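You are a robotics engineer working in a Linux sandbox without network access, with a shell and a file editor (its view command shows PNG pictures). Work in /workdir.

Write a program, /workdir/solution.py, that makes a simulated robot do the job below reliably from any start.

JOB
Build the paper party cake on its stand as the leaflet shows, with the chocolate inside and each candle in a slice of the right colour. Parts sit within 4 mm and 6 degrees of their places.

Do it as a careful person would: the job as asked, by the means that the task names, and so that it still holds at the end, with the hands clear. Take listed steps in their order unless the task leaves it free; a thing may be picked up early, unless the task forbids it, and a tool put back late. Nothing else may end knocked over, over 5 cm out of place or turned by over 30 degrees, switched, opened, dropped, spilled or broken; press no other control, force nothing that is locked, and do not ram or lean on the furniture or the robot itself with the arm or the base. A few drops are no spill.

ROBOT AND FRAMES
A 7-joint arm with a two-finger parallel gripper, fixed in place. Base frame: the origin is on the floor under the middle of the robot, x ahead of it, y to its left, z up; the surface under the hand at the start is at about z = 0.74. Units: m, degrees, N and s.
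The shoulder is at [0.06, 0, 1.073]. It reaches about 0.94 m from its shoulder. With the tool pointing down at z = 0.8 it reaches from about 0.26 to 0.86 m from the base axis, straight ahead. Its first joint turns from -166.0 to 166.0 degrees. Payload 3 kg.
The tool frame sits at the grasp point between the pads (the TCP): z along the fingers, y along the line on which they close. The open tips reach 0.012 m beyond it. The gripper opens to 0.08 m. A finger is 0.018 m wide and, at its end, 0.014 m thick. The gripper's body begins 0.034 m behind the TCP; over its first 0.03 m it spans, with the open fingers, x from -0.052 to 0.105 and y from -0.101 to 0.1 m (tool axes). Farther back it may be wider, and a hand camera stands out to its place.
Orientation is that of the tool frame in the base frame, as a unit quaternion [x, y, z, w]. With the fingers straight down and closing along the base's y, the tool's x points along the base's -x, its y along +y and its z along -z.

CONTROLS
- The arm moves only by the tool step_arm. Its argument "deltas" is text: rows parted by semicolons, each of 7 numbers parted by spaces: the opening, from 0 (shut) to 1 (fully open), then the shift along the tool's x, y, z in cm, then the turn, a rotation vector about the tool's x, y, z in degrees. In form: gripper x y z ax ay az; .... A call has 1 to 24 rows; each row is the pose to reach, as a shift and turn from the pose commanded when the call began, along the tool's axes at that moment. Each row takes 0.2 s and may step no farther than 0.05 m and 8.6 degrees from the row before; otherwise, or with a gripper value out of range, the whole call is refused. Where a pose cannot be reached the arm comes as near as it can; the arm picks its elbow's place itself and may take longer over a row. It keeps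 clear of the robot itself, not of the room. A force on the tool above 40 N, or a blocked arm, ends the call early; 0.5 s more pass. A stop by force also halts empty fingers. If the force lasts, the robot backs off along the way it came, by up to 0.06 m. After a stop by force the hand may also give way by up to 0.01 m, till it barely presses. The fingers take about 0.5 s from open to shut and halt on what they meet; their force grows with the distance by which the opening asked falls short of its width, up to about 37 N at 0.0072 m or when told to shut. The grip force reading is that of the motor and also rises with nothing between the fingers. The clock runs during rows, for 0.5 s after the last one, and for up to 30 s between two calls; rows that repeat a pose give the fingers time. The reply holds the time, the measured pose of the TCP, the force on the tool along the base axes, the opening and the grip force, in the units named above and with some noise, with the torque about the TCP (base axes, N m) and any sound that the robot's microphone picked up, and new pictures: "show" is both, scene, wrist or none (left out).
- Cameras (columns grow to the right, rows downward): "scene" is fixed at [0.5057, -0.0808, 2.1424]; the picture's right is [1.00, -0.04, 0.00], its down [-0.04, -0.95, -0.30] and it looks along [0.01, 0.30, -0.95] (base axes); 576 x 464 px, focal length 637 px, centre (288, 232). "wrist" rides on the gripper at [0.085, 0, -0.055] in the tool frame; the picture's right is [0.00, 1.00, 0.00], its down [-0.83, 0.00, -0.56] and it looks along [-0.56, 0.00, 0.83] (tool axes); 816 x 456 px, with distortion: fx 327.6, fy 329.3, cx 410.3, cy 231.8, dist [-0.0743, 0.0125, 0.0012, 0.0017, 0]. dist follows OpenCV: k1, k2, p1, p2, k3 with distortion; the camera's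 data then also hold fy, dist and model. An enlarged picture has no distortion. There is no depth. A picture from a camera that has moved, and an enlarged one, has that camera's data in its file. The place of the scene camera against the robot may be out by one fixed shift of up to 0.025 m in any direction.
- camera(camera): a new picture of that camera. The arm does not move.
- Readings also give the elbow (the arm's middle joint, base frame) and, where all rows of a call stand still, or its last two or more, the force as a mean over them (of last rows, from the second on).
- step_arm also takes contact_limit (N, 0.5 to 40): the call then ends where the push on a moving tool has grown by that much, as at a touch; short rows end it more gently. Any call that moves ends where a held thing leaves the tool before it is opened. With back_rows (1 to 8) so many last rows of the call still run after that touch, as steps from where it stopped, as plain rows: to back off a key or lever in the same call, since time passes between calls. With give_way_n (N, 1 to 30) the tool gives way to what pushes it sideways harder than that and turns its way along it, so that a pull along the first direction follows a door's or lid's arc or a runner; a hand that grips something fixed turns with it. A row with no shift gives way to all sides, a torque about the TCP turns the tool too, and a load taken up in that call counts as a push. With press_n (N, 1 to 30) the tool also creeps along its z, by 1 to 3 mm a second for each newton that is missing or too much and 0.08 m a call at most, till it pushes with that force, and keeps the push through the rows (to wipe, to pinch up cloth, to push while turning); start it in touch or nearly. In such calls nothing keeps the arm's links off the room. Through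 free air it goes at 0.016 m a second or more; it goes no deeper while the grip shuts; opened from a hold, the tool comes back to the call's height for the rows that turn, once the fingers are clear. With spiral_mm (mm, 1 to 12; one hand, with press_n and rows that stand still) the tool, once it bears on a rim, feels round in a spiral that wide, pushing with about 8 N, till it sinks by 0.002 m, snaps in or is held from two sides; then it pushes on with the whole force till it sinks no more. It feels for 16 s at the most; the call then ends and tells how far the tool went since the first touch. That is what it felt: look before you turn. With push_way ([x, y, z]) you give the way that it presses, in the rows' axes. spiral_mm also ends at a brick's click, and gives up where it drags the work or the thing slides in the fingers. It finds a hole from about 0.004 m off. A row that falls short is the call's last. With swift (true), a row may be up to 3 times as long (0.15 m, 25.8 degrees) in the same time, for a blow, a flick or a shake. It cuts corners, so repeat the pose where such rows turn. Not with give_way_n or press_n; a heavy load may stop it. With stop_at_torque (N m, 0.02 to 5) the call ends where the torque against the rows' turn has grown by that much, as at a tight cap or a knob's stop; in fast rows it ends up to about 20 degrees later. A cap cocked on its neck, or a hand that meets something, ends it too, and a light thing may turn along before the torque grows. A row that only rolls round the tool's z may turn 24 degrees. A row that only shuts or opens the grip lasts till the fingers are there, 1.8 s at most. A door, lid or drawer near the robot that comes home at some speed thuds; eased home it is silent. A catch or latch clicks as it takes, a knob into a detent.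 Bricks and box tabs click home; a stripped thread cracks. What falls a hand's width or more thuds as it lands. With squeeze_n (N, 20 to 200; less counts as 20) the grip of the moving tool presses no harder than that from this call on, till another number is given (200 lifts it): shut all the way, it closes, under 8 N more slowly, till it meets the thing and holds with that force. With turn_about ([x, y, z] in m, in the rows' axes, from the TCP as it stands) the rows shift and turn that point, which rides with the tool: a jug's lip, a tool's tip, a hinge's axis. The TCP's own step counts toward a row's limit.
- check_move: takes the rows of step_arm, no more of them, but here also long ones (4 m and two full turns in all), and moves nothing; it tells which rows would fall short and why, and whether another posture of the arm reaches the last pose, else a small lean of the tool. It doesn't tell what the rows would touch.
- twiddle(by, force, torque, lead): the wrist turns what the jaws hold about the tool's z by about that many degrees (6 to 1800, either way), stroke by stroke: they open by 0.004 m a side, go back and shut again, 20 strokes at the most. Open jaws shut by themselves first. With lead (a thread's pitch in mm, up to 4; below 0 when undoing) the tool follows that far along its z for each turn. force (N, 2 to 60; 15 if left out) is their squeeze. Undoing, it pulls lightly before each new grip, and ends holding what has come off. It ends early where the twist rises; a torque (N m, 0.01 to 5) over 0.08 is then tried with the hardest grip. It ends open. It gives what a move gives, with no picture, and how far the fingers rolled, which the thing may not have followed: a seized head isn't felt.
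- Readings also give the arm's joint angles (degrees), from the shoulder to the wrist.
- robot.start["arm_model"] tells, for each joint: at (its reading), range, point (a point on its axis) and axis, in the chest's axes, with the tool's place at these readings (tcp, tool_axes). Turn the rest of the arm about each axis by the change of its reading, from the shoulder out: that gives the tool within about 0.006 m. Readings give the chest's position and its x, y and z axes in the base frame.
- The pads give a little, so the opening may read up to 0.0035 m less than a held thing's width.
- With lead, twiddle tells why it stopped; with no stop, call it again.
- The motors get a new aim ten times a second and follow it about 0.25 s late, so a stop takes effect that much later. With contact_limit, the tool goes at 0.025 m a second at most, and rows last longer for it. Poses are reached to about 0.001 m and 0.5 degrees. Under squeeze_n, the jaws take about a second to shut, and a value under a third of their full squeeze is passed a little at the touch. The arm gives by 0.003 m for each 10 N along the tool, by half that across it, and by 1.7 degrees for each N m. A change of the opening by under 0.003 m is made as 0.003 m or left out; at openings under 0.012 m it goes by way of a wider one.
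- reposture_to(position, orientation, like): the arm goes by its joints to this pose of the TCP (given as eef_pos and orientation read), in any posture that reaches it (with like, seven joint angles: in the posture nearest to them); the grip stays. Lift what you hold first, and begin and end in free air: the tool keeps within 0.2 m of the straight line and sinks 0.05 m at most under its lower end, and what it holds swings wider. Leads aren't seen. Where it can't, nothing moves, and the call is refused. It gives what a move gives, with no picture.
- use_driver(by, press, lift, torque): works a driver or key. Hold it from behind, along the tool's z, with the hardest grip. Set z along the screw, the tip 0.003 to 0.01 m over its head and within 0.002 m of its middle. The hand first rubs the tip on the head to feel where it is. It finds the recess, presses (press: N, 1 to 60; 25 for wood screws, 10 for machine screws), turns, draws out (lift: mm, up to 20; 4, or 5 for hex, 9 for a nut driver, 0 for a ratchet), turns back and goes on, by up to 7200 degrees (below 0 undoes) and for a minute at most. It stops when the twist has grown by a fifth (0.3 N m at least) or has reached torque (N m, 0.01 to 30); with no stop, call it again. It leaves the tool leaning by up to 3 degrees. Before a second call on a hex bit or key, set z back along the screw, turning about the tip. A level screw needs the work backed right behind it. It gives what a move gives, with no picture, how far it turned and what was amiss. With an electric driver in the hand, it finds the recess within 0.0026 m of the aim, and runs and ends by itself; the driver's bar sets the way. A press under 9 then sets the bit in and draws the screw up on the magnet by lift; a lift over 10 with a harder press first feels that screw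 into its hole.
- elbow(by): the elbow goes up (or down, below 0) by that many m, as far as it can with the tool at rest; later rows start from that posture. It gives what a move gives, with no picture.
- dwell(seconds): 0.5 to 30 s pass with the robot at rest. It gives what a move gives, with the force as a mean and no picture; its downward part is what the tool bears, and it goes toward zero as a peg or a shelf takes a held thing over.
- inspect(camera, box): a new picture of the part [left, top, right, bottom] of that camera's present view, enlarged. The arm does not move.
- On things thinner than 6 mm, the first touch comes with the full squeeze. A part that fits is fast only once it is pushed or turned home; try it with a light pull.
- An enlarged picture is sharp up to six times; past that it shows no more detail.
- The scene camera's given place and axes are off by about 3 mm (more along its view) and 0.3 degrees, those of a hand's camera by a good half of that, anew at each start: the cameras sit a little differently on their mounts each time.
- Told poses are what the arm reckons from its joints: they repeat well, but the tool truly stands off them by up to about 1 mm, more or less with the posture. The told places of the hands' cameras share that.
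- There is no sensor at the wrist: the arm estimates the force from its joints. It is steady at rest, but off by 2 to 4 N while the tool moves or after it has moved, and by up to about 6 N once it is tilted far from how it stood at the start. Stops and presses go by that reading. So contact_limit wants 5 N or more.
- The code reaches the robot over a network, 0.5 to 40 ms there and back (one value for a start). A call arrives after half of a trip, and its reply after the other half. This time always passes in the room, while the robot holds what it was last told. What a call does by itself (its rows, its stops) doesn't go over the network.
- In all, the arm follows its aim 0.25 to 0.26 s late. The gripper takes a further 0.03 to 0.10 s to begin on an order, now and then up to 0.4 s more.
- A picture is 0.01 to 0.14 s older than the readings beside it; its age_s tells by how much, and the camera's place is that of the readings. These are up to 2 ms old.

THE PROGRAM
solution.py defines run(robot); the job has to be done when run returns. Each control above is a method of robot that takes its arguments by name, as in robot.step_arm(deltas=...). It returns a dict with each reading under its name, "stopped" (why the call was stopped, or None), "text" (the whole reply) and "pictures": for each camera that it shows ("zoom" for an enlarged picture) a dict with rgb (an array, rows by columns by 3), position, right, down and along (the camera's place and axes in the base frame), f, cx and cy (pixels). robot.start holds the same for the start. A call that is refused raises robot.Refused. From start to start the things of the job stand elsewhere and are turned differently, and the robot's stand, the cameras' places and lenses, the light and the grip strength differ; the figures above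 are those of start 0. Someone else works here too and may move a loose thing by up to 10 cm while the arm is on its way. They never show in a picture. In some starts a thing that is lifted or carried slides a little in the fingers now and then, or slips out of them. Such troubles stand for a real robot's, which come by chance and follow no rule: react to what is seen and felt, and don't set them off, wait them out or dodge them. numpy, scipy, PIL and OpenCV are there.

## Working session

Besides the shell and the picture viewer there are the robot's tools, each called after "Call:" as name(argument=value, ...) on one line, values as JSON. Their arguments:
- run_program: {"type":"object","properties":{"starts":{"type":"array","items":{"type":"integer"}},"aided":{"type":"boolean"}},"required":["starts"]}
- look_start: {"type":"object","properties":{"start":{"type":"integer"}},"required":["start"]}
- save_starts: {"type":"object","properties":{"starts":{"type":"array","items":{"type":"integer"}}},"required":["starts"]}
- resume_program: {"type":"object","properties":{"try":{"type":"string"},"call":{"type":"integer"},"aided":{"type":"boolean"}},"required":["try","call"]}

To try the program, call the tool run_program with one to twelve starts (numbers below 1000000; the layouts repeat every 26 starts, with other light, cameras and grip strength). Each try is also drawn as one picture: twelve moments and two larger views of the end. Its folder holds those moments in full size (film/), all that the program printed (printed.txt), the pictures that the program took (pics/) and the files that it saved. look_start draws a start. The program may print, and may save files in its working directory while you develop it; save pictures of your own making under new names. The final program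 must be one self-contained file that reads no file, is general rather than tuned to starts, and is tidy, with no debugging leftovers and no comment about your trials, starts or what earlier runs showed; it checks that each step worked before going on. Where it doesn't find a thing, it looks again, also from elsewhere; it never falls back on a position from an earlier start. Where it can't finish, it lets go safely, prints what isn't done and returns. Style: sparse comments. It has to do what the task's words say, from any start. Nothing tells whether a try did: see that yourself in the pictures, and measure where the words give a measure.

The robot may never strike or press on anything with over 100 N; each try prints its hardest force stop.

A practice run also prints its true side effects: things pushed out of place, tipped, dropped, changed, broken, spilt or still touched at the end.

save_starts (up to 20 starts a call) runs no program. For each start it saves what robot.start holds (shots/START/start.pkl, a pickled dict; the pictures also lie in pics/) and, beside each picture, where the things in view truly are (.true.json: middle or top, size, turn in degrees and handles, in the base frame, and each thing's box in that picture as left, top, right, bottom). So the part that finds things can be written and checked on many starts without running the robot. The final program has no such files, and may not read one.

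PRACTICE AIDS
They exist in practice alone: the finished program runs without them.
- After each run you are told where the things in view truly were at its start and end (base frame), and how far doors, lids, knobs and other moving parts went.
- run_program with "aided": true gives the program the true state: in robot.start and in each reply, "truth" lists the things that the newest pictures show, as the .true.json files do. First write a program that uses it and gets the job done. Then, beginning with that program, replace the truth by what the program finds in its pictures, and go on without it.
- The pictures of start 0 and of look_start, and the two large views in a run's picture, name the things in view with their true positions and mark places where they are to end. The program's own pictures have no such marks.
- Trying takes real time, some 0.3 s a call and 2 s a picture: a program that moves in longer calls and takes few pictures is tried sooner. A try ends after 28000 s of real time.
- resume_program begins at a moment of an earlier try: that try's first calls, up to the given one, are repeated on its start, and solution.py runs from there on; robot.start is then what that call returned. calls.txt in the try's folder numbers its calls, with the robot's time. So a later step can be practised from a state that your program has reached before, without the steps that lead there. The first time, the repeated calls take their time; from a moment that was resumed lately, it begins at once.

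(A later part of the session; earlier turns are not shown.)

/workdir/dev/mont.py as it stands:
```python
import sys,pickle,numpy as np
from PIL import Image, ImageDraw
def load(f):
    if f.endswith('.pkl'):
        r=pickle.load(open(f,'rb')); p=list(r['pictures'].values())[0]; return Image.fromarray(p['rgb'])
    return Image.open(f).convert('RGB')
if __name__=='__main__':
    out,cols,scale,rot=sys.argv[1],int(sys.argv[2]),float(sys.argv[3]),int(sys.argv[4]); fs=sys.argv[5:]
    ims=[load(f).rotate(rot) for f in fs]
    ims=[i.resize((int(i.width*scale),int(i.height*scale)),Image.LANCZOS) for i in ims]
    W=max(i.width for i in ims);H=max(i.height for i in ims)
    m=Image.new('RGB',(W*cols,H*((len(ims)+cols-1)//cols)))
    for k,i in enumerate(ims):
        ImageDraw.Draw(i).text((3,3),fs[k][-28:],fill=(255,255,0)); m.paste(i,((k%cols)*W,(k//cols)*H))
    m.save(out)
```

```bash
cd /workdir; python3 - <<'EOF'
import pickle,numpy as np
from scipy.spatial.transform import Rotation as Rot
np.set_printoptions(precision=4,suppress=True,linewidth=200)
for i in range(0,26,2):
    d=pickle.load(open(f'shots/{i}/start.pkl','rb')); w=d['pictures']['wrist']
    R=Rot.from_quat(d['orientation']).inv()
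    print(i,R.apply(w['position']-np.array(d['eef_pos'])),R.apply(w['along']),R.apply(w['right']),w['f'],w['fy'],w['cx'],w['cy'],w['dist'],w['rgb'].shape, d['arm_model']['range'][6])
EOF
python3 dev/mont.py /tmp/m0.png 4 0.56 180 $(for i in $(seq 0 25); do echo shots/$i/pics/000_wrist.png; done)
```

```text
0 [ 0.0847 -0.0001 -0.0557] [-0.5617 -0.0004  0.8272] [0.0012 1.     0.0013] 327.6 329.3 410.3 231.8 [-0.0743  0.0125  0.0012  0.0017  0.    ] (456, 816, 3) [-209.0, 119.0]
2 [ 0.0851  0.0007 -0.0556] [-0.5619  0.001   0.8272] [ 0.0004  1.     -0.001 ] 327.6 329.3 410.3 231.8 [-0.0743  0.0125  0.0012  0.0017  0.    ] (456, 816, 3) [-209.0, 119.0]
4 [ 0.0853 -0.0007 -0.0558] [-0.5615 -0.0005  0.8275] [-0.0009  1.     -0.0002] 327.6 329.3 410.3 231.8 [-0.0743  0.0125  0.0012  0.0017  0.    ] (456, 816, 3) [-209.0, 119.0]
6 [ 0.0858 -0.0006 -0.0555] [-0.5638  0.0015  0.8259] [ 0.0017  1.     -0.0007] 327.6 329.3 410.3 231.8 [-0.0743  0.0125  0.0012  0.0017  0.    ] (456, 816, 3) [-209.0, 119.0]
8 [ 0.0851 -0.0005 -0.0554] [-0.5625 -0.0012  0.8269] [-0.0024  1.     -0.0003] 327.6 329.3 410.3 231.8 [-0.0743  0.0125  0.0012  0.0017  0.    ] (456, 816, 3) [-209.0, 119.0]
10 [ 0.0863 -0.0007 -0.0557] [-0.5624 -0.0012  0.8269] [-0.0016  1.      0.0004] 327.6 329.3 410.3 231.8 [-0.0743  0.0125  0.0012  0.0017  0.    ] (456, 816, 3) [-209.0, 119.0]
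12 [ 0.0849  0.0004 -0.0555] [-0.5628 -0.0009  0.8265] [-0.0001  1.      0.001 ] 327.6 329.3 410.3 231.8 [-0.0743  0.0125  0.0012  0.0017  0.    ] (456, 816, 3) [-209.0, 119.0]
14 [ 0.0852  0.0007 -0.0555] [-0.5636 -0.0008  0.8261] [-0.001   1.      0.0002] 327.6 329.3 410.3 231.8 [-0.0743  0.0125  0.0012  0.0017  0.    ] (456, 816, 3) [-209.0, 119.0]
16 [ 0.0843 -0.0002 -0.0557] [-0.5611  0.0001  0.8277] [-0.0005  1.     -0.0005] 327.6 329.3 410.3 231.8 [-0.0743  0.0125  0.0012  0.0017  0.    ] (456, 816, 3) [-209.0, 119.0]
18 [ 0.0843  0.0005 -0.0557] [-0.563  -0.0005  0.8265] [0.0004 1.     0.0008] 327.6 329.3 410.3 231.8 [-0.0743  0.0125  0.0012  0.0017  0.    ] (456, 816, 3) [-209.0, 119.0]
20 [ 0.0845  0.     -0.0556] [-0.5614 -0.0012  0.8275] [0.0002 1.     0.0015] 327.6 329.3 410.3 231.8 [-0.0743  0.0125  0.0012  0.0017  0.    ] (456, 816, 3) [-209.0, 119.0]
22 [ 0.0842  0.0003 -0.0557] [-0.5616  0.0001  0.8274] [0.0003 1.     0.0001] 327.6 329.3 410.3 231.8 [-0.0743  0.0125  0.0012  0.0017  0.    ] (456, 816, 3) [-209.0, 119.0]
24 [ 0.0846 -0.0001 -0.0552] [-0.5627  0.0013  0.8266] [ 0.0005  1.     -0.0013] 327.6 329.3 410.3 231.8 [-0.0743  0.0125  0.0012  0.0017  0.    ] (456, 816, 3) [-209.0, 119.0]
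```

View /tmp/m0.png

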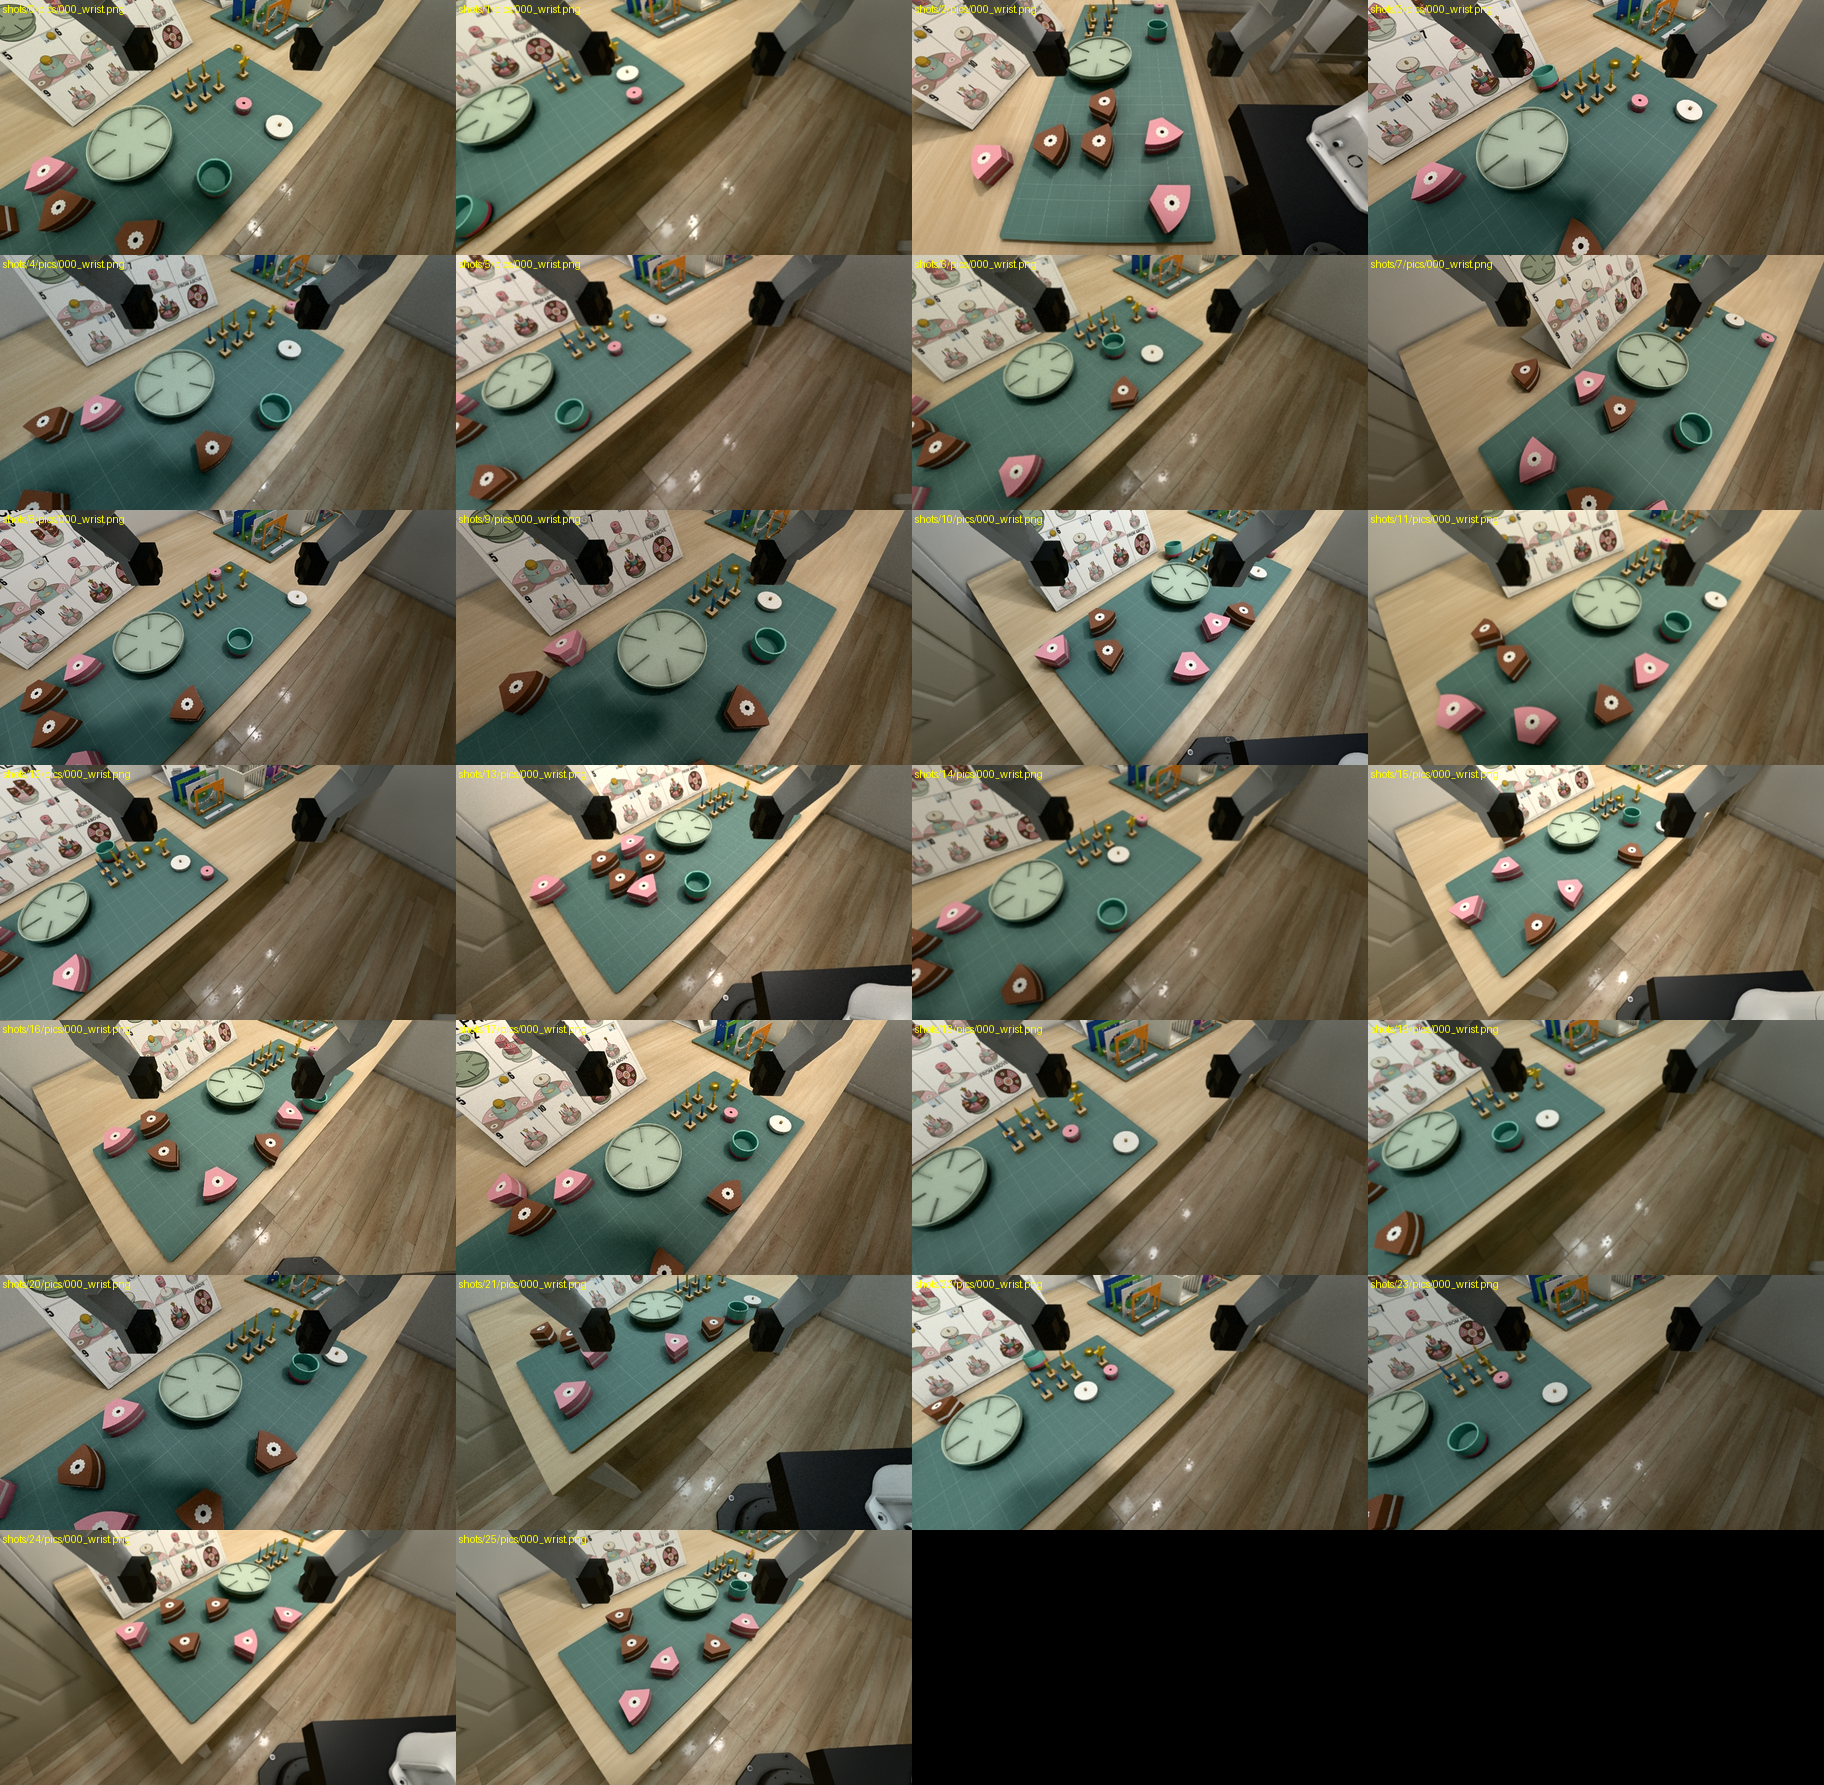

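```bash
mkdir -p /workdir/src; cd /workdir; cat > src/a_head.py <<'EOF'
"""Builds the paper party cake on its stand, step by step as the leaflet shows."""
import itertools

import cv2
import numpy as np
from scipy import ndimage
from scipy.spatial import ConvexHull
from scipy.spatial.transform import Rotation

MM = 1e-3
UP = np.array([0.0, 0.0, 1.0])


# ---------------------------------------------------------------- poses

def pose(p=(0, 0, 0), R=None):
    T = np.eye(4)
    T[:3, 3] = p
    if R is not None:
        T[:3, :3] = R
    return T


def turn(axis, degrees):
    c, s = np.cos(np.radians(degrees)), np.sin(np.radians(degrees))
    i, j = {'x': (1, 2), 'y': (2, 0), 'z': (0, 1)}[axis]
    T = np.eye(4)
    T[i, i], T[i, j], T[j, i], T[j, j] = c, -s, s, c
    return T


def inv(T):
    return pose(-T[:3, :3].T @ T[:3, 3], T[:3, :3].T)


def apply(T, points):
    return np.asarray(points) @ T[:3, :3].T + T[:3, 3]


def shifted(T, by):
    return pose(T[:3, 3] + by, T[:3, :3])


def rotvec(R):
    return Rotation.from_matrix(R[:3, :3]).as_rotvec()


def rotmat(v):
    return cv2.Rodrigues(np.asarray(v, float))[0]


def unit(v):
    return v / np.maximum(np.linalg.norm(v, axis=-1, keepdims=True), 1e-12)


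def wrap(angle, period=360.0):
    return (angle + period / 2) % period - period / 2


def heading(v):
    return np.degrees(np.arctan2(v[1], v[0]))


def flat(degrees):
    return np.array([np.cos(np.radians(degrees)), np.sin(np.radians(degrees)), 0.0])


def tilt(T):
    return np.degrees(np.arccos(np.clip(T[2, 2], -1, 1)))


def level(T):
    """The nearest upright pose."""
    return pose(T[:3, 3]) @ turn('z', np.degrees(np.arctan2(T[1, 0] - T[0, 1], T[0, 0] + T[1, 1])))


def apart(A, B):
    return np.linalg.norm(A[:3, 3] - B[:3, 3])


EOF
cat > src/c_vision.py <<'EOF'
# ---------------------------------------------------------------- pictures and model fitting

class View:
    """A pinhole picture; T is the camera's pose (x right, y down, z along)."""

    def __init__(self, picture, fix=np.eye(4)):
        axes = np.array([picture['right'], picture['down'], picture['along']], float).T
        u, _, vt = np.linalg.svd(axes)
        self.told = pose(picture['position'], u @ vt)
        self.T = self.told @ fix
        self.f, self.centre = picture['f'], np.array([picture['cx'], picture['cy']]) - 0.5
        rgb = np.ascontiguousarray(picture['rgb'][..., :3], np.uint8)
        self.valid = np.ones(rgb.shape[:2], bool)
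        if picture.get('dist') is not None:
            lens = np.array([[self.f, 0, self.centre[0]], [0, picture['fy'], self.centre[1]], [0, 0, 1]])
            self.centre = self.centre + (50, 20)
            ideal = np.array([[self.f, 0, self.centre[0]], [0, self.f, self.centre[1]], [0, 0, 1]])
            size = (rgb.shape[1] + 100, rgb.shape[0] + 40)
            maps = cv2.initUndistortRectifyMap(lens, np.array(picture['dist'], float), None, ideal, size, cv2.CV_32FC1)
            self.valid = cv2.remap(np.ones(rgb.shape[:2], np.float32), *maps, cv2.INTER_LINEAR) > 0.99
            rgb = cv2.remap(rgb, *maps, cv2.INTER_CUBIC, borderMode=cv2.BORDER_REPLICATE)
        self.rgb = rgb
        self.size = np.array(rgb.shape[1::-1])
        self.blurs = {}
        self.hand = []

    @property
    def eye(self):
        return self.T[:3, 3]

    def project(self, points):
        c = apply(inv(self.T), points)
        return self.f * c[..., :2] / np.maximum(c[..., 2:], 1e-3) + self.centre

    def depth(self, points):
        return (np.asarray(points) - self.eye) @ self.T[:3, 2]

    def at_height(self, pixels, z):
        xy = (np.asarray(pixels, float) - self.centre) / self.f
        rays = np.concatenate([xy, np.ones(xy.shape[:-1] + (1,))], -1) @ self.T[:3, :3].T
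        return self.eye + rays * (z - self.eye[2]) / np.minimum(rays[..., 2:], -1e-3)

    def shows(self, pixels, margin=3):
        inside = np.all((pixels >= margin) & (pixels < self.size - 1 - margin), -1)
        u, v = np.moveaxis(np.clip(pixels, 0, self.size - 1).astype(int), -1, 0)
        return inside & self.valid[v, u]

    def sample(self, pixels, blur=1):
        """Colours at an array of pixels (rows by columns by 2), on a scale that lifts dark contrasts."""
        if blur not in self.blurs:
            self.blurs[blur] = cv2.GaussianBlur(np.sqrt(self.rgb.astype(np.float32) + 20) * 20, (0, 0), 0.8 * blur)
        return cv2.remap(self.blurs[blur], pixels.astype(np.float32), None, cv2.INTER_LINEAR,
                         borderMode=cv2.BORDER_REPLICATE)


def hidden(eye, points, solids):
    """Which points a convex solid, given as (pose, planes), hides from the eye."""
    out = np.zeros(len(points), bool)
    for T, planes in solids:
        normals = planes[:, :3] @ T[:3, :3].T
        start = normals @ (eye - T[:3, 3]) + planes[:, 3]
        rate = (points - eye) @ normals.T
        cross = -start / np.where(np.abs(rate) < 1e-9, 1e-9, rate)
        out |= np.where(rate < 0, cross, 0).max(1) < np.minimum(np.where(rate >= 0, cross, 1).min(1), 1)
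    return out


def find_edges(view, shape, T, reach, blockers=()):
    """Looks for the picture's edge across each visible edge point of the shape, within reach (m)."""
    local, along, weight = shape.outline(apply(inv(T), view.eye))
    points = apply(T, local)
    pixels = view.project(points)
    tangent = view.project(points + along @ T[:3, :3].T * MM) - pixels
    scale = view.f / np.maximum(view.depth(points), 1e-3)
    keep = view.shows(pixels) & (np.linalg.norm(tangent, axis=1) > 0.2 * scale * MM) & (view.depth(points) > 0.02)
    keep[keep] = ~hidden(view.eye, points[keep], [*shape.solids_at(T), *view.hand, *blockers])
    if keep.sum() < 6:
        return None
    local, pixels, tangent, weight = local[keep], pixels[keep], unit(tangent[keep]), weight[keep]
    scale = np.median(scale[keep])
    normal = tangent[:, ::-1] * (1, -1)
    span = max(reach * scale, 2.0)
    blur = 1 if span < 9 else 2 if span < 20 else 3
    steps = np.arange(-int(span / blur * 1.5) - 2, int(span / blur * 1.5) + 3) * blur / 1.5
    lines = pixels[:, None] + steps[None, :, None] * normal[:, None]
    profile = sum(view.sample(lines + k * blur * tangent[:, None], blur) for k in (-2, 0, 2)) / 3
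    slope = np.linalg.norm(profile[:, 2:] - profile[:, :-2], axis=2)
    before, middle, after = slope[:, :-2], slope[:, 1:-1], slope[:, 2:]
    peaks = (middle >= before) & (middle > after) & (middle > 4)
    merit = np.where(peaks, np.minimum(middle, 45) ** 0.7 * np.exp(-(steps[2:-2] / span) ** 2 * 1.5), 0)
    best = merit.argmax(1)
    rows = np.arange(len(best))
    a, b, c = before[rows, best], middle[rows, best], after[rows, best]
    offset = steps[2:-2][best] + 0.5 * (a - c) / np.minimum(a - 2 * b + c, -1e-6) * blur / 1.5
    found = merit[rows, best] > 0
    offset = np.where(found, offset, 0)
    return dict(local=local, target=pixels + offset[:, None] * normal, normal=normal, offset=offset, scale=scale,
                weight=weight, trust=found * np.clip((b - 3) / 12, 0, 1))


def misfits(view, T, edges):
    """Distances (m) of the shape's edge points from the found edges, and how they change with the pose."""
    points = apply(T, edges['local'])
    pixels = view.project(points)
    xy = (pixels - view.centre) / view.f
    n = edges['normal']
    way = np.column_stack([n, -(n * xy).sum(1)]) @ view.T[:3, :3].T
    error = ((pixels - edges['target']) * n).sum(1) * view.depth(points) / view.f
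    return error, np.hstack([way, np.cross(points - T[:3, 3], way)])


def fit(shape, views, T, spread, reaches=(3, 2, 1.2, 0.7, 0.5), blockers=(), prior=None):
    """Moves the shape onto the pictures' edges; spread is the prior's (6 values or a matrix), reaches are in mm.

    Returns the pose and the share of its visible edges that the pictures bear out.
    """
    prior = T if prior is None else prior
    spread = np.asarray(spread, float)
    stiffness = np.diag(spread ** -2) if spread.ndim == 1 else np.linalg.inv(spread)
    for reach in reaches:
        seen = [(v, e) for v in views if (e := find_edges(v, shape, T, reach * MM, blockers))]
        if not seen:
            return T, 0.0
        for _ in range(3):
            H = stiffness.copy()
            g = stiffness @ np.r_[T[:3, 3] - prior[:3, 3], rotvec(T[:3, :3] @ prior[:3, :3].T)]
            for view, edges in seen:
                error, J = misfits(view, T, edges)
                noise = max(0.3 * reach * MM, 0.6 / edges['scale'])
                w = edges['weight'] * edges['trust'] / (noise ** 2 + error ** 2) / 3
                H += J.T @ (J * w[:, None])
                g += J.T @ (w * error)
            step = -np.linalg.solve(H, g)
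            T = pose(T[:3, 3] + step[:3], rotmat(step[3:]) @ T[:3, :3])
    return T, support(shape, views, T, blockers)


def support(shape, views, T, blockers=()):
    good = total = 0.0
    for view in views:
        edges = find_edges(view, shape, T, 0.6 * MM, blockers)
        if edges:
            slack = max(0.25 * MM * edges['scale'], 0.9)
            good += (edges['weight'] * edges['trust'] * np.exp(-0.5 * (edges['offset'] / slack) ** 2)).sum()
            total += edges['weight'].sum()
    return good / max(total, 0.3 * shape.bulk)


EOF
cat > dev/ortho.py <<'EOF'
import sys,pickle,numpy as np,cv2
sys.path.insert(0,'/workdir')
exec(open('/workdir/src/a_head.py').read()); exec(open('/workdir/src/c_vision.py').read())
def V(f,fix=np.eye(4)):
    r=pickle.load(open(f,'rb')); return View(list(r['pictures'].values())[0],fix), r
if __name__=='__main__':
  np.set_printoptions(precision=4,suppress=True,linewidth=200)
  for n in ['st0','st1','st2','st3','st4','st5','st6','st7','sl0','sl1','sl2','lid0','lid2']:
    v,r=V(f'/workdir/runs/009_start0/{n}.pkl')
    print(n,[k for k in r])
    break
EOF
python3 dev/ortho.py; cd runs/009_start0;  python3 ../../dev/mont.py /tmp/m0.png 3 0.75 180 st?.pkl sl?.pkl box?.pkl lid?.pkl top?.pkl star1.pkl
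```

```text
st0 ['stopped', 'text', '1.77 times; it has an f, cx and cy of its own', 'pictures']
```

View /tmp/m0.png

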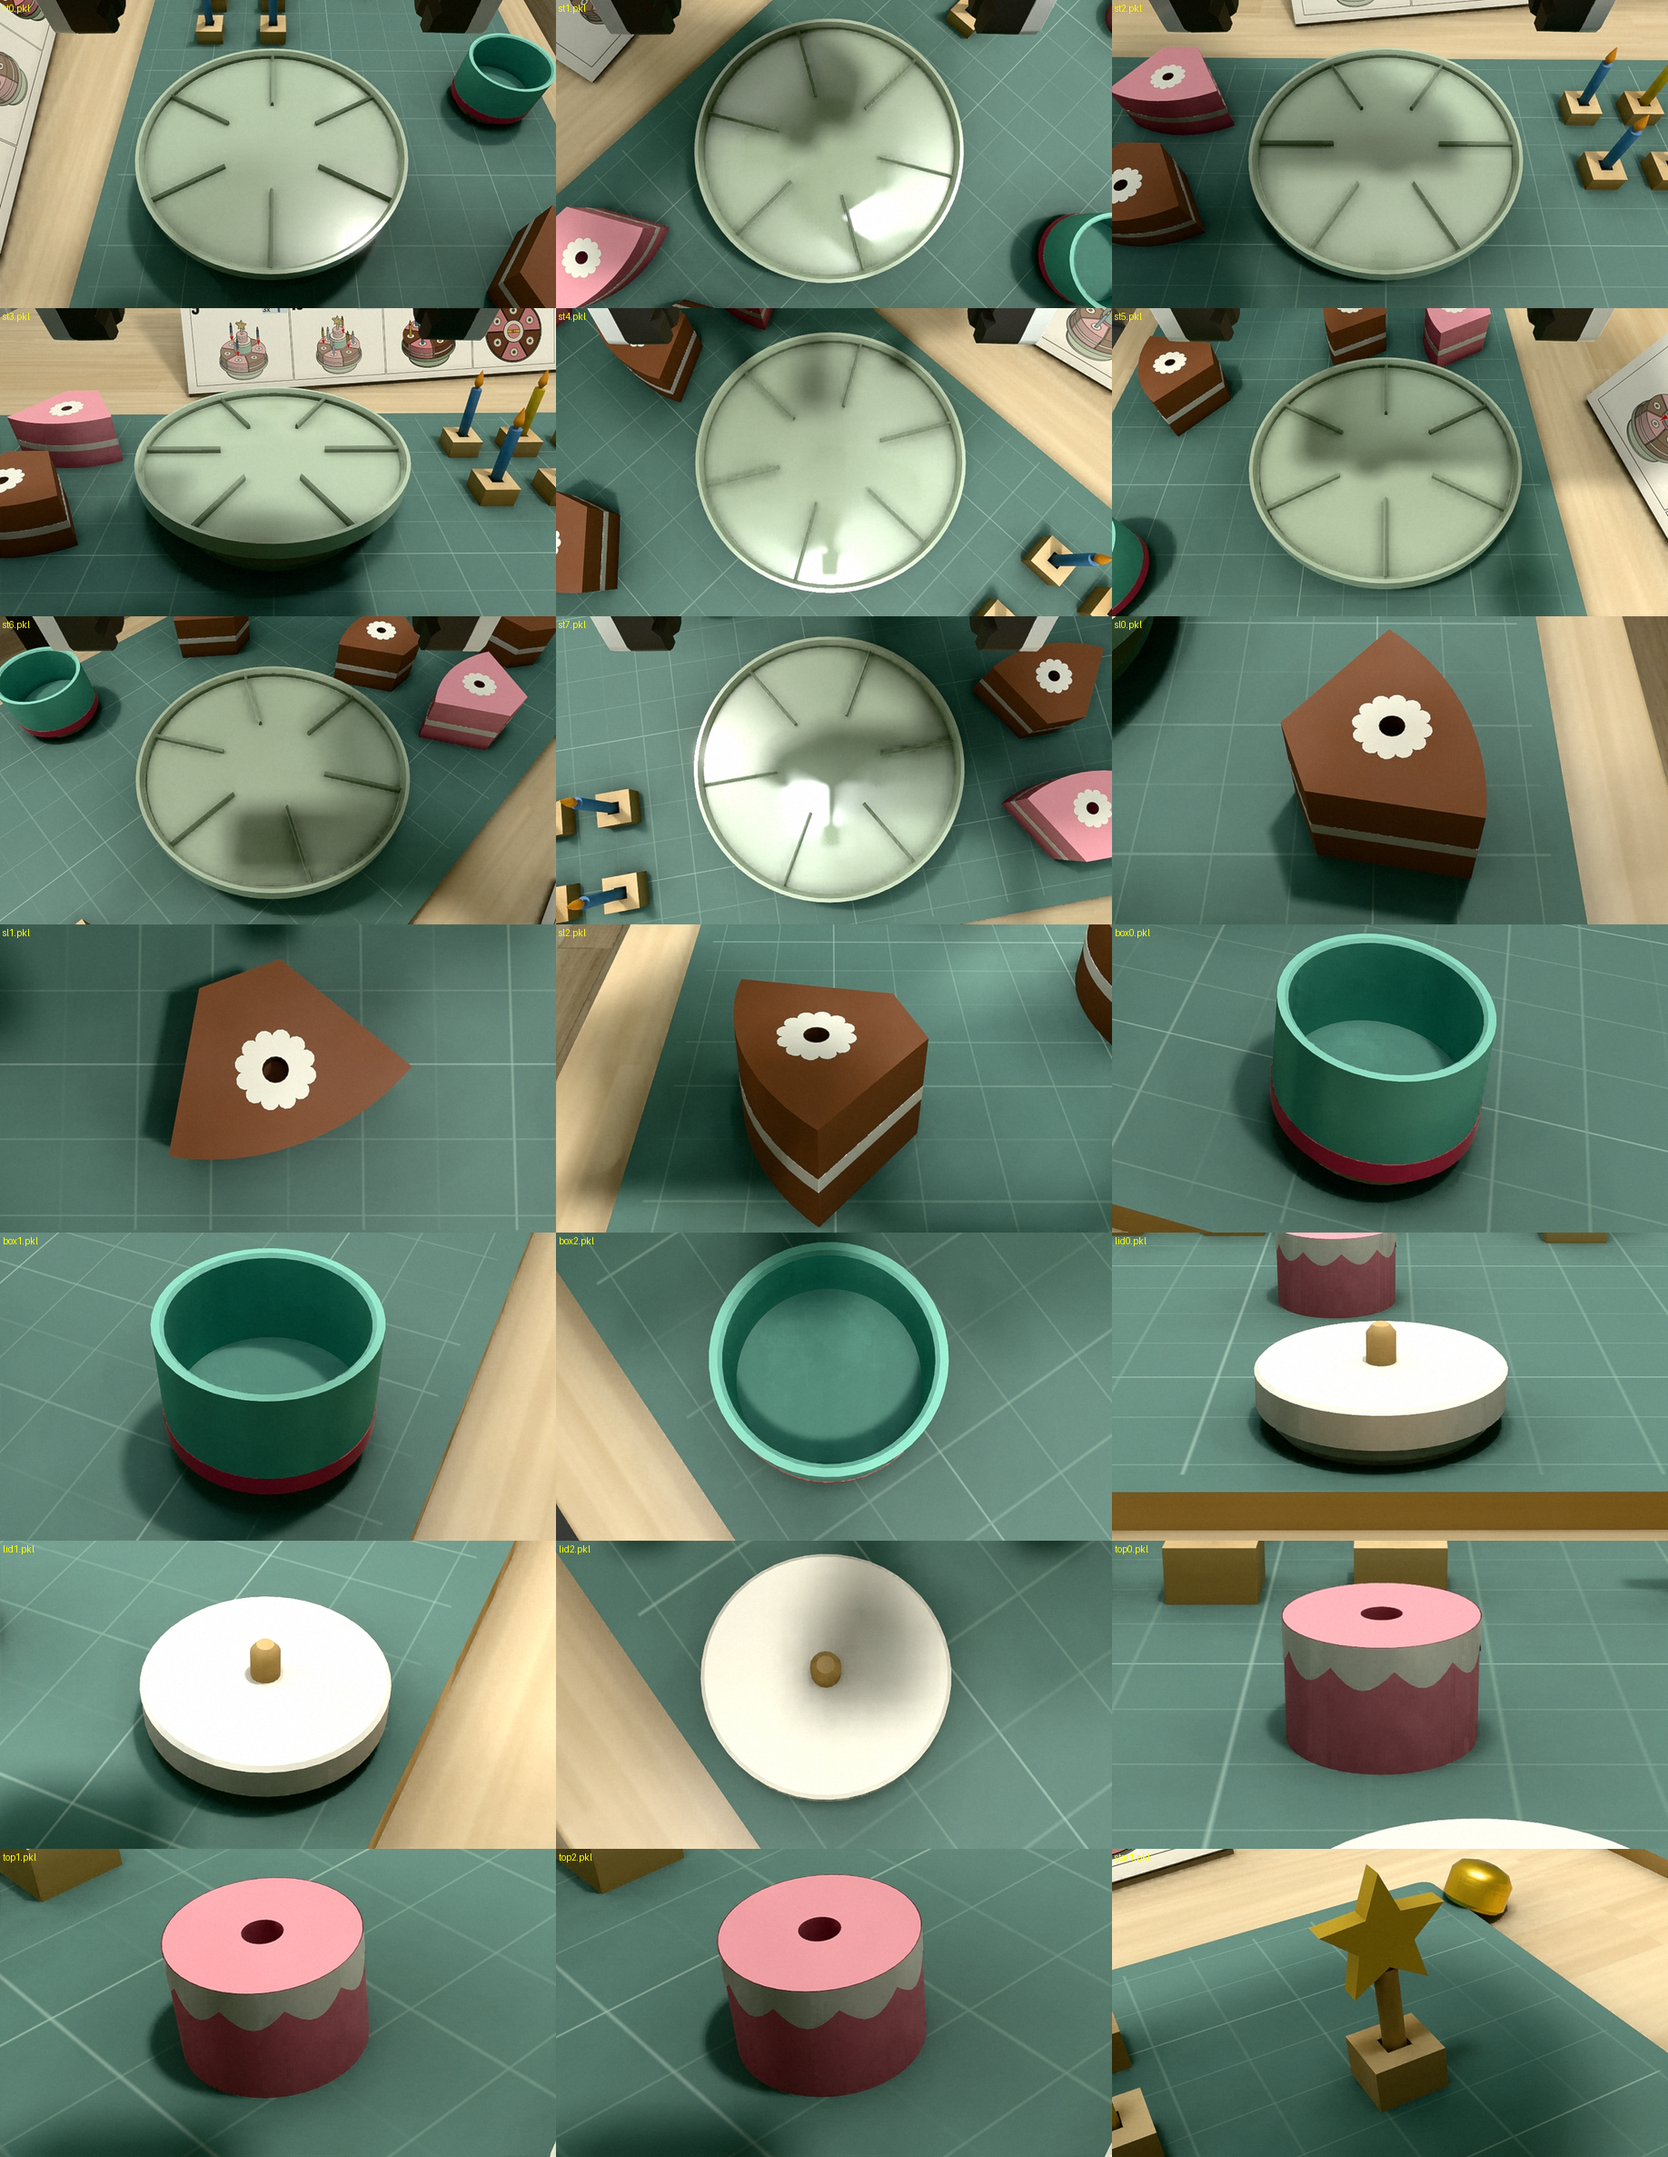

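```bash
cd /workdir; cat > src/b_shape.py <<'EOF'
# ---------------------------------------------------------------- shapes (drawn in mm, origin under the middle)

def planes_of(points, grow=0.0):
    planes = np.unique(ConvexHull(points).equations.round(7), axis=0)
    return planes - (0, 0, 0, grow)


def ring(r, z, n, centre=(0, 0)):
    a = np.arange(n) * 2 * np.pi / n
    return np.column_stack([centre[0] + r * np.cos(a), centre[1] + r * np.sin(a), np.full(n, float(z))])


def cuboid(x, y, z):
    return np.array(list(itertools.product(x, y, z)), float)


def skin_of(points, step):
    """Points spread over the convex hull of the given ones."""
    out = []
    for corners in points[ConvexHull(points).simplices]:
        n = int(np.linalg.norm(corners - np.roll(corners, 1, 0), axis=1).max() / step * 1.5) + 1
        out.append(np.array([(i, j, n - i - j) for i in range(n + 1) for j in range(n + 1 - i)]) / n @ corners)
    out = np.vstack([points, *out])
    return out[np.unique((out / step).round(), axis=0, return_index=True)[1]]


class Shape:
    """Edges to fit to pictures, and convex bodies that hide and collide."""

    def __init__(self):
        self.points, self.along, self.weight = np.zeros((0, 3)), np.zeros((0, 3)), np.zeros(0)
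        self.cones, self.solids = [], []
        self.skin = self.corners = np.zeros((0, 3))

    def add(self, points, along, weight):
        self.points = np.vstack([self.points, points * MM])
        self.along = np.vstack([self.along, along])
        self.weight = np.r_[self.weight, np.full(len(points), weight)]
        return self

    def line(self, a, b, weight=1.0, step=2.0):
        a, b = np.array(a, float), np.array(b, float)
        n = max(int(round(np.linalg.norm(b - a) / step)), 2)
        return self.add(a + (np.arange(n)[:, None] + 0.7) / (n + 0.4) * (b - a), np.tile(unit(b - a), (n, 1)), weight)

    def circle(self, r, z, n, weight=1.0, centre=(0, 0), arc=(0, 360)):
        a = np.radians(arc[0] + (np.arange(n) + 0.5) / n * (arc[1] - arc[0]))
        points = np.column_stack([centre[0] + r * np.cos(a), centre[1] + r * np.sin(a), np.full(n, float(z))])
        return self.add(points, np.column_stack([-np.sin(a), np.cos(a), np.zeros(n)]), weight)

    def cone(self, r0, z0, r1, z1, n, weight=1.0):
        share = (np.arange(n) + 0.5) / n
        for s in share:
            self.cones.append(((r0 + s * (r1 - r0)) * MM, (z0 + s * (z1 - z0)) * MM, (r1 - r0) / (z1 - z0), weight))
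        return self

    def solid(self, points, hides=True):
        points = np.array(points, float) * MM
        if hides:
            self.solids.append(planes_of(points, -0.2 * MM))
        self.corners = np.vstack([self.corners, points])
        self.skin = np.vstack([self.skin, skin_of(points, 5 * MM)])
        return self

    def drum(self, *profile, hides=True):
        return self.solid(np.vstack([ring(r, z, 24 if r > 10 else 12) for r, z in profile]), hides)

    @property
    def bulk(self):
        return self.weight.sum() + 2 * sum(c[3] for c in self.cones)

    def solids_at(self, T):
        return [(T, planes) for planes in self.solids]

    def outline(self, eye):
        """The fixed edges, with the contours that the round parts show to this eye."""
        points, along, weight = [self.points], [self.along], [self.weight]
        if self.cones:
            r, z, slope, w = np.array(self.cones).T
            cos = (r + slope * (eye[2] - z)) / max(np.hypot(eye[0], eye[1]), 1e-6)
            ok = np.abs(cos) < 0.95
            for side in (-1, 1):
                a = np.arctan2(eye[1], eye[0]) + side * np.arccos(cos[ok])
                points.append(np.column_stack([r[ok] * np.cos(a), r[ok] * np.sin(a), z[ok]]))
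                along.append(unit(np.column_stack([slope[ok] * np.cos(a), slope[ok] * np.sin(a), np.ones(len(a))])))
                weight.append(w[ok])
        return np.vstack(points), np.vstack(along), np.concatenate(weight)


EOF
cat > dev/dims.py <<'EOF'
import sys,pickle,numpy as np,cv2,time
from scipy.optimize import least_squares
for f in ('a_head','b_shape','c_vision'): exec(open(f'/workdir/src/{f}.py').read())
np.set_printoptions(precision=3,suppress=True,linewidth=200)
Shape.solid_full=Shape.solid
def fast_solid(self,points,hides=True):
    if hides and not FAST[0]: self.solids.append(planes_of(np.array(points,float)*MM,-0.2*MM))
    return self
FAST=[False]; Shape.solid=fast_solid
def V(f,fix=np.eye(4)):
    r=pickle.load(open(f,'rb')); return View(list(r['pictures'].values())[0],fix)
def draw(view,items,name=None):
    im=view.rgb.copy()
    for shape,T in items:
        e=find_edges(view,shape,T,0.6*MM)
        if e is None: continue
        for p,t,o in zip(view.project(apply(T,e['local'])),e['trust'],e['offset']):
            cv2.circle(im,(int(p[0]*16),int(p[1]*16)),20,(0,0,255) if t>0.3 and abs(o)<1.2 else (255,0,0),-1,cv2.LINE_AA,4)
    if name: cv2.imwrite(name,im[...,::-1])
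    return im
def stand(R=81,Ri=78.8,Rc=77,zc=3.5,z0=-4,rib=4.5,ra=32,H=6):
    s=Shape().circle(R,H,120).circle(Ri,H,60,0.5).circle(R,z0,120,.5)
    return s.drum((R,z0),(R,H))
def slice_(R=75,r=23,g=1.5,c=52,hr=3.8,H=38,s0=17,s1=22):
    a=30-np.degrees(np.arcsin(g/R)); yi=(r*np.sin(np.radians(30))-g)/np.cos(np.radians(30))
    co=[(R*np.cos(np.radians(a))-c,-R*np.sin(np.radians(a))),(r-c,-yi),(r-c,yi),(R*np.cos(np.radians(a))-c,R*np.sin(np.radians(a)))]
    s=Shape()
    for z,w in ((H,1),(0,.4),(s0,.4),(s1,.4)):
        s.circle(R,z,36,w,(-c,0),(-a,a))
        for (p,q),n in zip(zip(co,co[1:]),(24,12,24)): s.line((*p,z),(*q,z),w,np.hypot(p[0]-q[0],p[1]-q[1])/n)
    for p in co: s.line((*p,0),(*p,H),.5,H/19)
    s.circle(hr,H,24)
    arc=[(R*np.cos(t)-c,R*np.sin(t)) for t in np.radians(np.linspace(-a,a,9))]
    return s.solid([(*p,z) for p in arc+co[1:3] for z in (0,H)])
def box(R=29,Ri=25.6,zi=42.8,H=44,b0=8,b1=14):
    return Shape().circle(R,H,72).circle(Ri,zi,72).circle(R,b0,60,.5).circle(R,b1,60,.5).cone(R,b0,R,H,16).drum((R,b0),(R,zi-0.5))
def lid(R=29,z0=5,z1=13,Rt=28,H=14,pr=3.5,pz=22,tr=2,PH=24):
    return Shape().circle(R,z1,72).circle(R,z0,72,.5).cone(R,z0,R,z1,4).cone(pr,H,pr,pz,6).circle(pr,H,16,.5).circle(tr,PH,10,.3).cone(pr,pz,tr,PH,2).drum((R,z0),(R,z1),(Rt,H)).drum((pr,H),(pr,pz),(tr,PH))
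def top(R=18,hr=3.8,H=24):
    return Shape().circle(R,H,60).circle(hr,H,24).circle(R,0,48,.5).cone(R,0,R,H,12).drum((R,0),(R,H))
def block(W=10.5,H=13,w=3.9):
    s=Shape(); co=[(-1,-1),(1,-1),(1,1),(-1,1)]
    for p,q in zip(co,co[1:]+co[:1]):
        p,q=np.array(p),np.array(q)
        s.line((*p*W,H),(*q*W,H),1,W/6).line((*p*W,0),(*q*W,0),.5,W/6).line((*p*W,0),(*p*W,H),.5,H/6).line((*p*w,H),(*q*w,H),.5,w/2)
    return s.solid(cuboid((-W,W),(-W,W),(0,H)))
def candle(r=3.5,H=52,fr=2.8,fz=56.5,fb=1.2,FH=66,ft=.4):
    return Shape().cone(r,14,r,H,20).circle(r,H,16).cone(fb,H+.5,fr,fz,3).cone(fr,fz,ft,FH,6).drum((r,0),(r,H)).drum((fb,H),(fr,fz),(ft,FH))
def star(r=3.5,zc=48,R=19,ri=8.5,t=4):
    s=Shape().cone(r,14,r,36,12)
    co=[((ri if k%2 else R)*np.sin(k*np.pi/5),zc+(ri if k%2 else R)*np.cos(k*np.pi/5)) for k in range(10)]
    for k,(p,q) in enumerate(zip(co,co[1:]+co[:1])):
        for y in (-t,t): s.line((p[0],y,p[1]),(q[0],y,q[1]),1,np.hypot(p[0]-q[0],p[1]-q[1])/7)
        s.line((p[0],-t,p[1]),(p[0],t,p[1]),.5,t/2)
        if k%2==0: s.solid([(a[0],y,a[1]) for a in (co[k-1],p,q,(0,zc)) for y in (-t,t)])
    return s.drum((r,0),(r,40))
import inspect as _i
def adjust(items,views,fix,free_fix,reaches=(3,2,1.2,.8,.5,.5),perview=0.0003):
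    """items: list of dict(f,free,T,views idx); optimises dims, poses, camera fix, per-view shifts"""
    for it in items: it.setdefault('d',{k:v.default for k,v in _i.signature(it['f']).parameters.items()})
    sh=np.zeros((len(views),3))
    for reach in reaches:
        for k,v in enumerate(views): v.T=shifted(v.told@fix,sh[k])
        obs=[]
        for n,it in enumerate(items):
            FAST[0]=False; s=it['f'](**it['d'])
            for k in it['v']:
                v=views[k]; e=find_edges(v,s,it['T'],reach*MM,[b for m,o in enumerate(items) if m!=n for b in o['f'](**o['d']).solids_at(o['T'])])
                if e is None: continue
                loc=s.outline(apply(inv(it['T']),v.eye))[0]
                idx=[np.argmin(np.abs(loc-p).sum(1)) for p in e['local']]
                obs.append((n,k,e,idx,apply(inv(it['T']),v.eye),len(loc)))
        FAST[0]=True
        def unpack(x):
            F=fix@pose(x[:3]*MM,rotmat(x[3:6]*.01)); i=6; out=[]
            for it in items:
                T=pose(it['T'][:3,3]+x[i:i+3]*MM,rotmat([0,0,x[i+3]*.01])@it['T'][:3,:3]); i+=4
                d=dict(it['d'])
                for k in it['free']: d[k]+=x[i]; i+=1
                out.append((T,d))
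            return F,out,sh+x[i:].reshape(-1,3)*MM
        N=6+sum(4+len(it['free']) for it in items)+3*len(views)
        def res(x):
            F,out,S=unpack(x); r=[x[:6]*(0.01 if free_fix else 1000),x*0.01,S.ravel()/perview*.3]
            shapes=[it['f'](**d) for it,(T,d) in zip(items,out)]
            for n,k,e,idx,eye,L in obs:
                v=views[k]; v.T=shifted(v.told@F,S[k])
                loc=shapes[n].outline(eye)[0]
                if len(loc)!=L: r.append(np.zeros(len(idx))); continue
                r.append(misfits(v,out[n][0],dict(e,local=loc[idx]))[0]/MM*np.sqrt(e['weight']*e['trust']))
            return np.concatenate(r)
        x=least_squares(res,np.zeros(N),loss='cauchy',f_scale=max(.25*reach,.12),max_nfev=5).x
        fix,out,sh=unpack(x)
        for it,(T,d) in zip(items,out): it['T'],it['d']=T,d
    FAST[0]=False
    for k,v in enumerate(views): v.T=shifted(v.told@fix,sh[k])
    print('fix',fix[:3,3]/MM,np.degrees(rotvec(fix))); print(np.round(sh.T/MM,2))
    for it in items: print(it['f'].__name__,it['T'][:3,3]/MM,round(heading(it['T'][:3,0]),2),{k:round(float(v),2) for k,v in it['d'].items()},[round(support(it['f'](**it['d']),[views[k]],it['T']),2) for k in it['v']])
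    return fix
def sheet(ims,name,cols=2):
    H=max(i.shape[0] for i in ims);W=max(i.shape[1] for i in ims)
    m=np.zeros((H*((len(ims)+cols-1)//cols),W*cols,3),np.uint8)
    for k,i in enumerate(ims): m[k//cols*H:k//cols*H+i.shape[0],k%cols*W:k%cols*W+i.shape[1]]=i[::-1,::-1]
    cv2.imwrite(name,m[...,::-1])
if __name__=='__main__':
    D='/workdir/runs/009_start0/'
    names=['st%d'%k for k in range(8)]+['sl0','sl1','sl2']
    views=[V(D+n+'.pkl') for n in names]
    items=[dict(f=stand,free=['R','Ri','z0'],T=pose([.516,.403,.785])@turn('z',-45),v=range(8)),
           dict(f=slice_,free=['R','r','g','c','hr','H','s0','s1'],T=pose(np.array([.35,.352,.749])+0.003*flat(-115))@turn('z',-115),v=[8,9,10])]
    fix=adjust(items,views,np.eye(4),True,reaches=(5,4,3,2,1.2,.8,.5,.5))
    np.save('/tmp/fix.npy',fix)
    sheet([draw(views[k],[(it['f'](**it['d']),it['T']) for it in items]) for k in (0,1,3,8,9,10)],'/tmp/m0.png')
EOF
time timeout 500 python3 dev/dims.py
```

```text
fix [-1.146  3.387 80.895] [ 1.457  0.07  -0.084]
[[ 0.06 -0.68 -0.05  2.34  0.64 -0.55 -0.01  0.85 -0.01 -0.92  0.03]
 [-0.41 -0.03  0.15  1.31 -0.06  0.13 -0.04  0.03 -0.01 -1.9   0.01]
 [ 2.64  0.05  3.1   1.59 -2.1   3.24 -0.64 -0.49 -0.66 -0.01  0.56]]
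stand [516.837 402.639 784.464] -44.5 {'R': 51.95, 'Ri': 51.95, 'Rc': 77.0, 'zc': 3.5, 'z0': 5.99, 'rib': 4.5, 'ra': 32.0, 'H': 6.0} [np.float64(0.67), np.float64(0.65), np.float64(0.69), np.float64(0.72), np.float64(0.92), np.float64(0.71), np.float64(0.78), np.float64(0.68)]
slice_ [350.353 349.233 763.761] -114.4 {'R': 43.12, 'r': 13.73, 'g': 0.88, 'c': 30.58, 'hr': 2.09, 'H': 22.67, 's0': 8.85, 's1': 8.85} [np.float64(0.92), np.float64(0.97), np.float64(0.87)]
real	0m5.974s
user	0m9.442s
sys	0m0.191s
```

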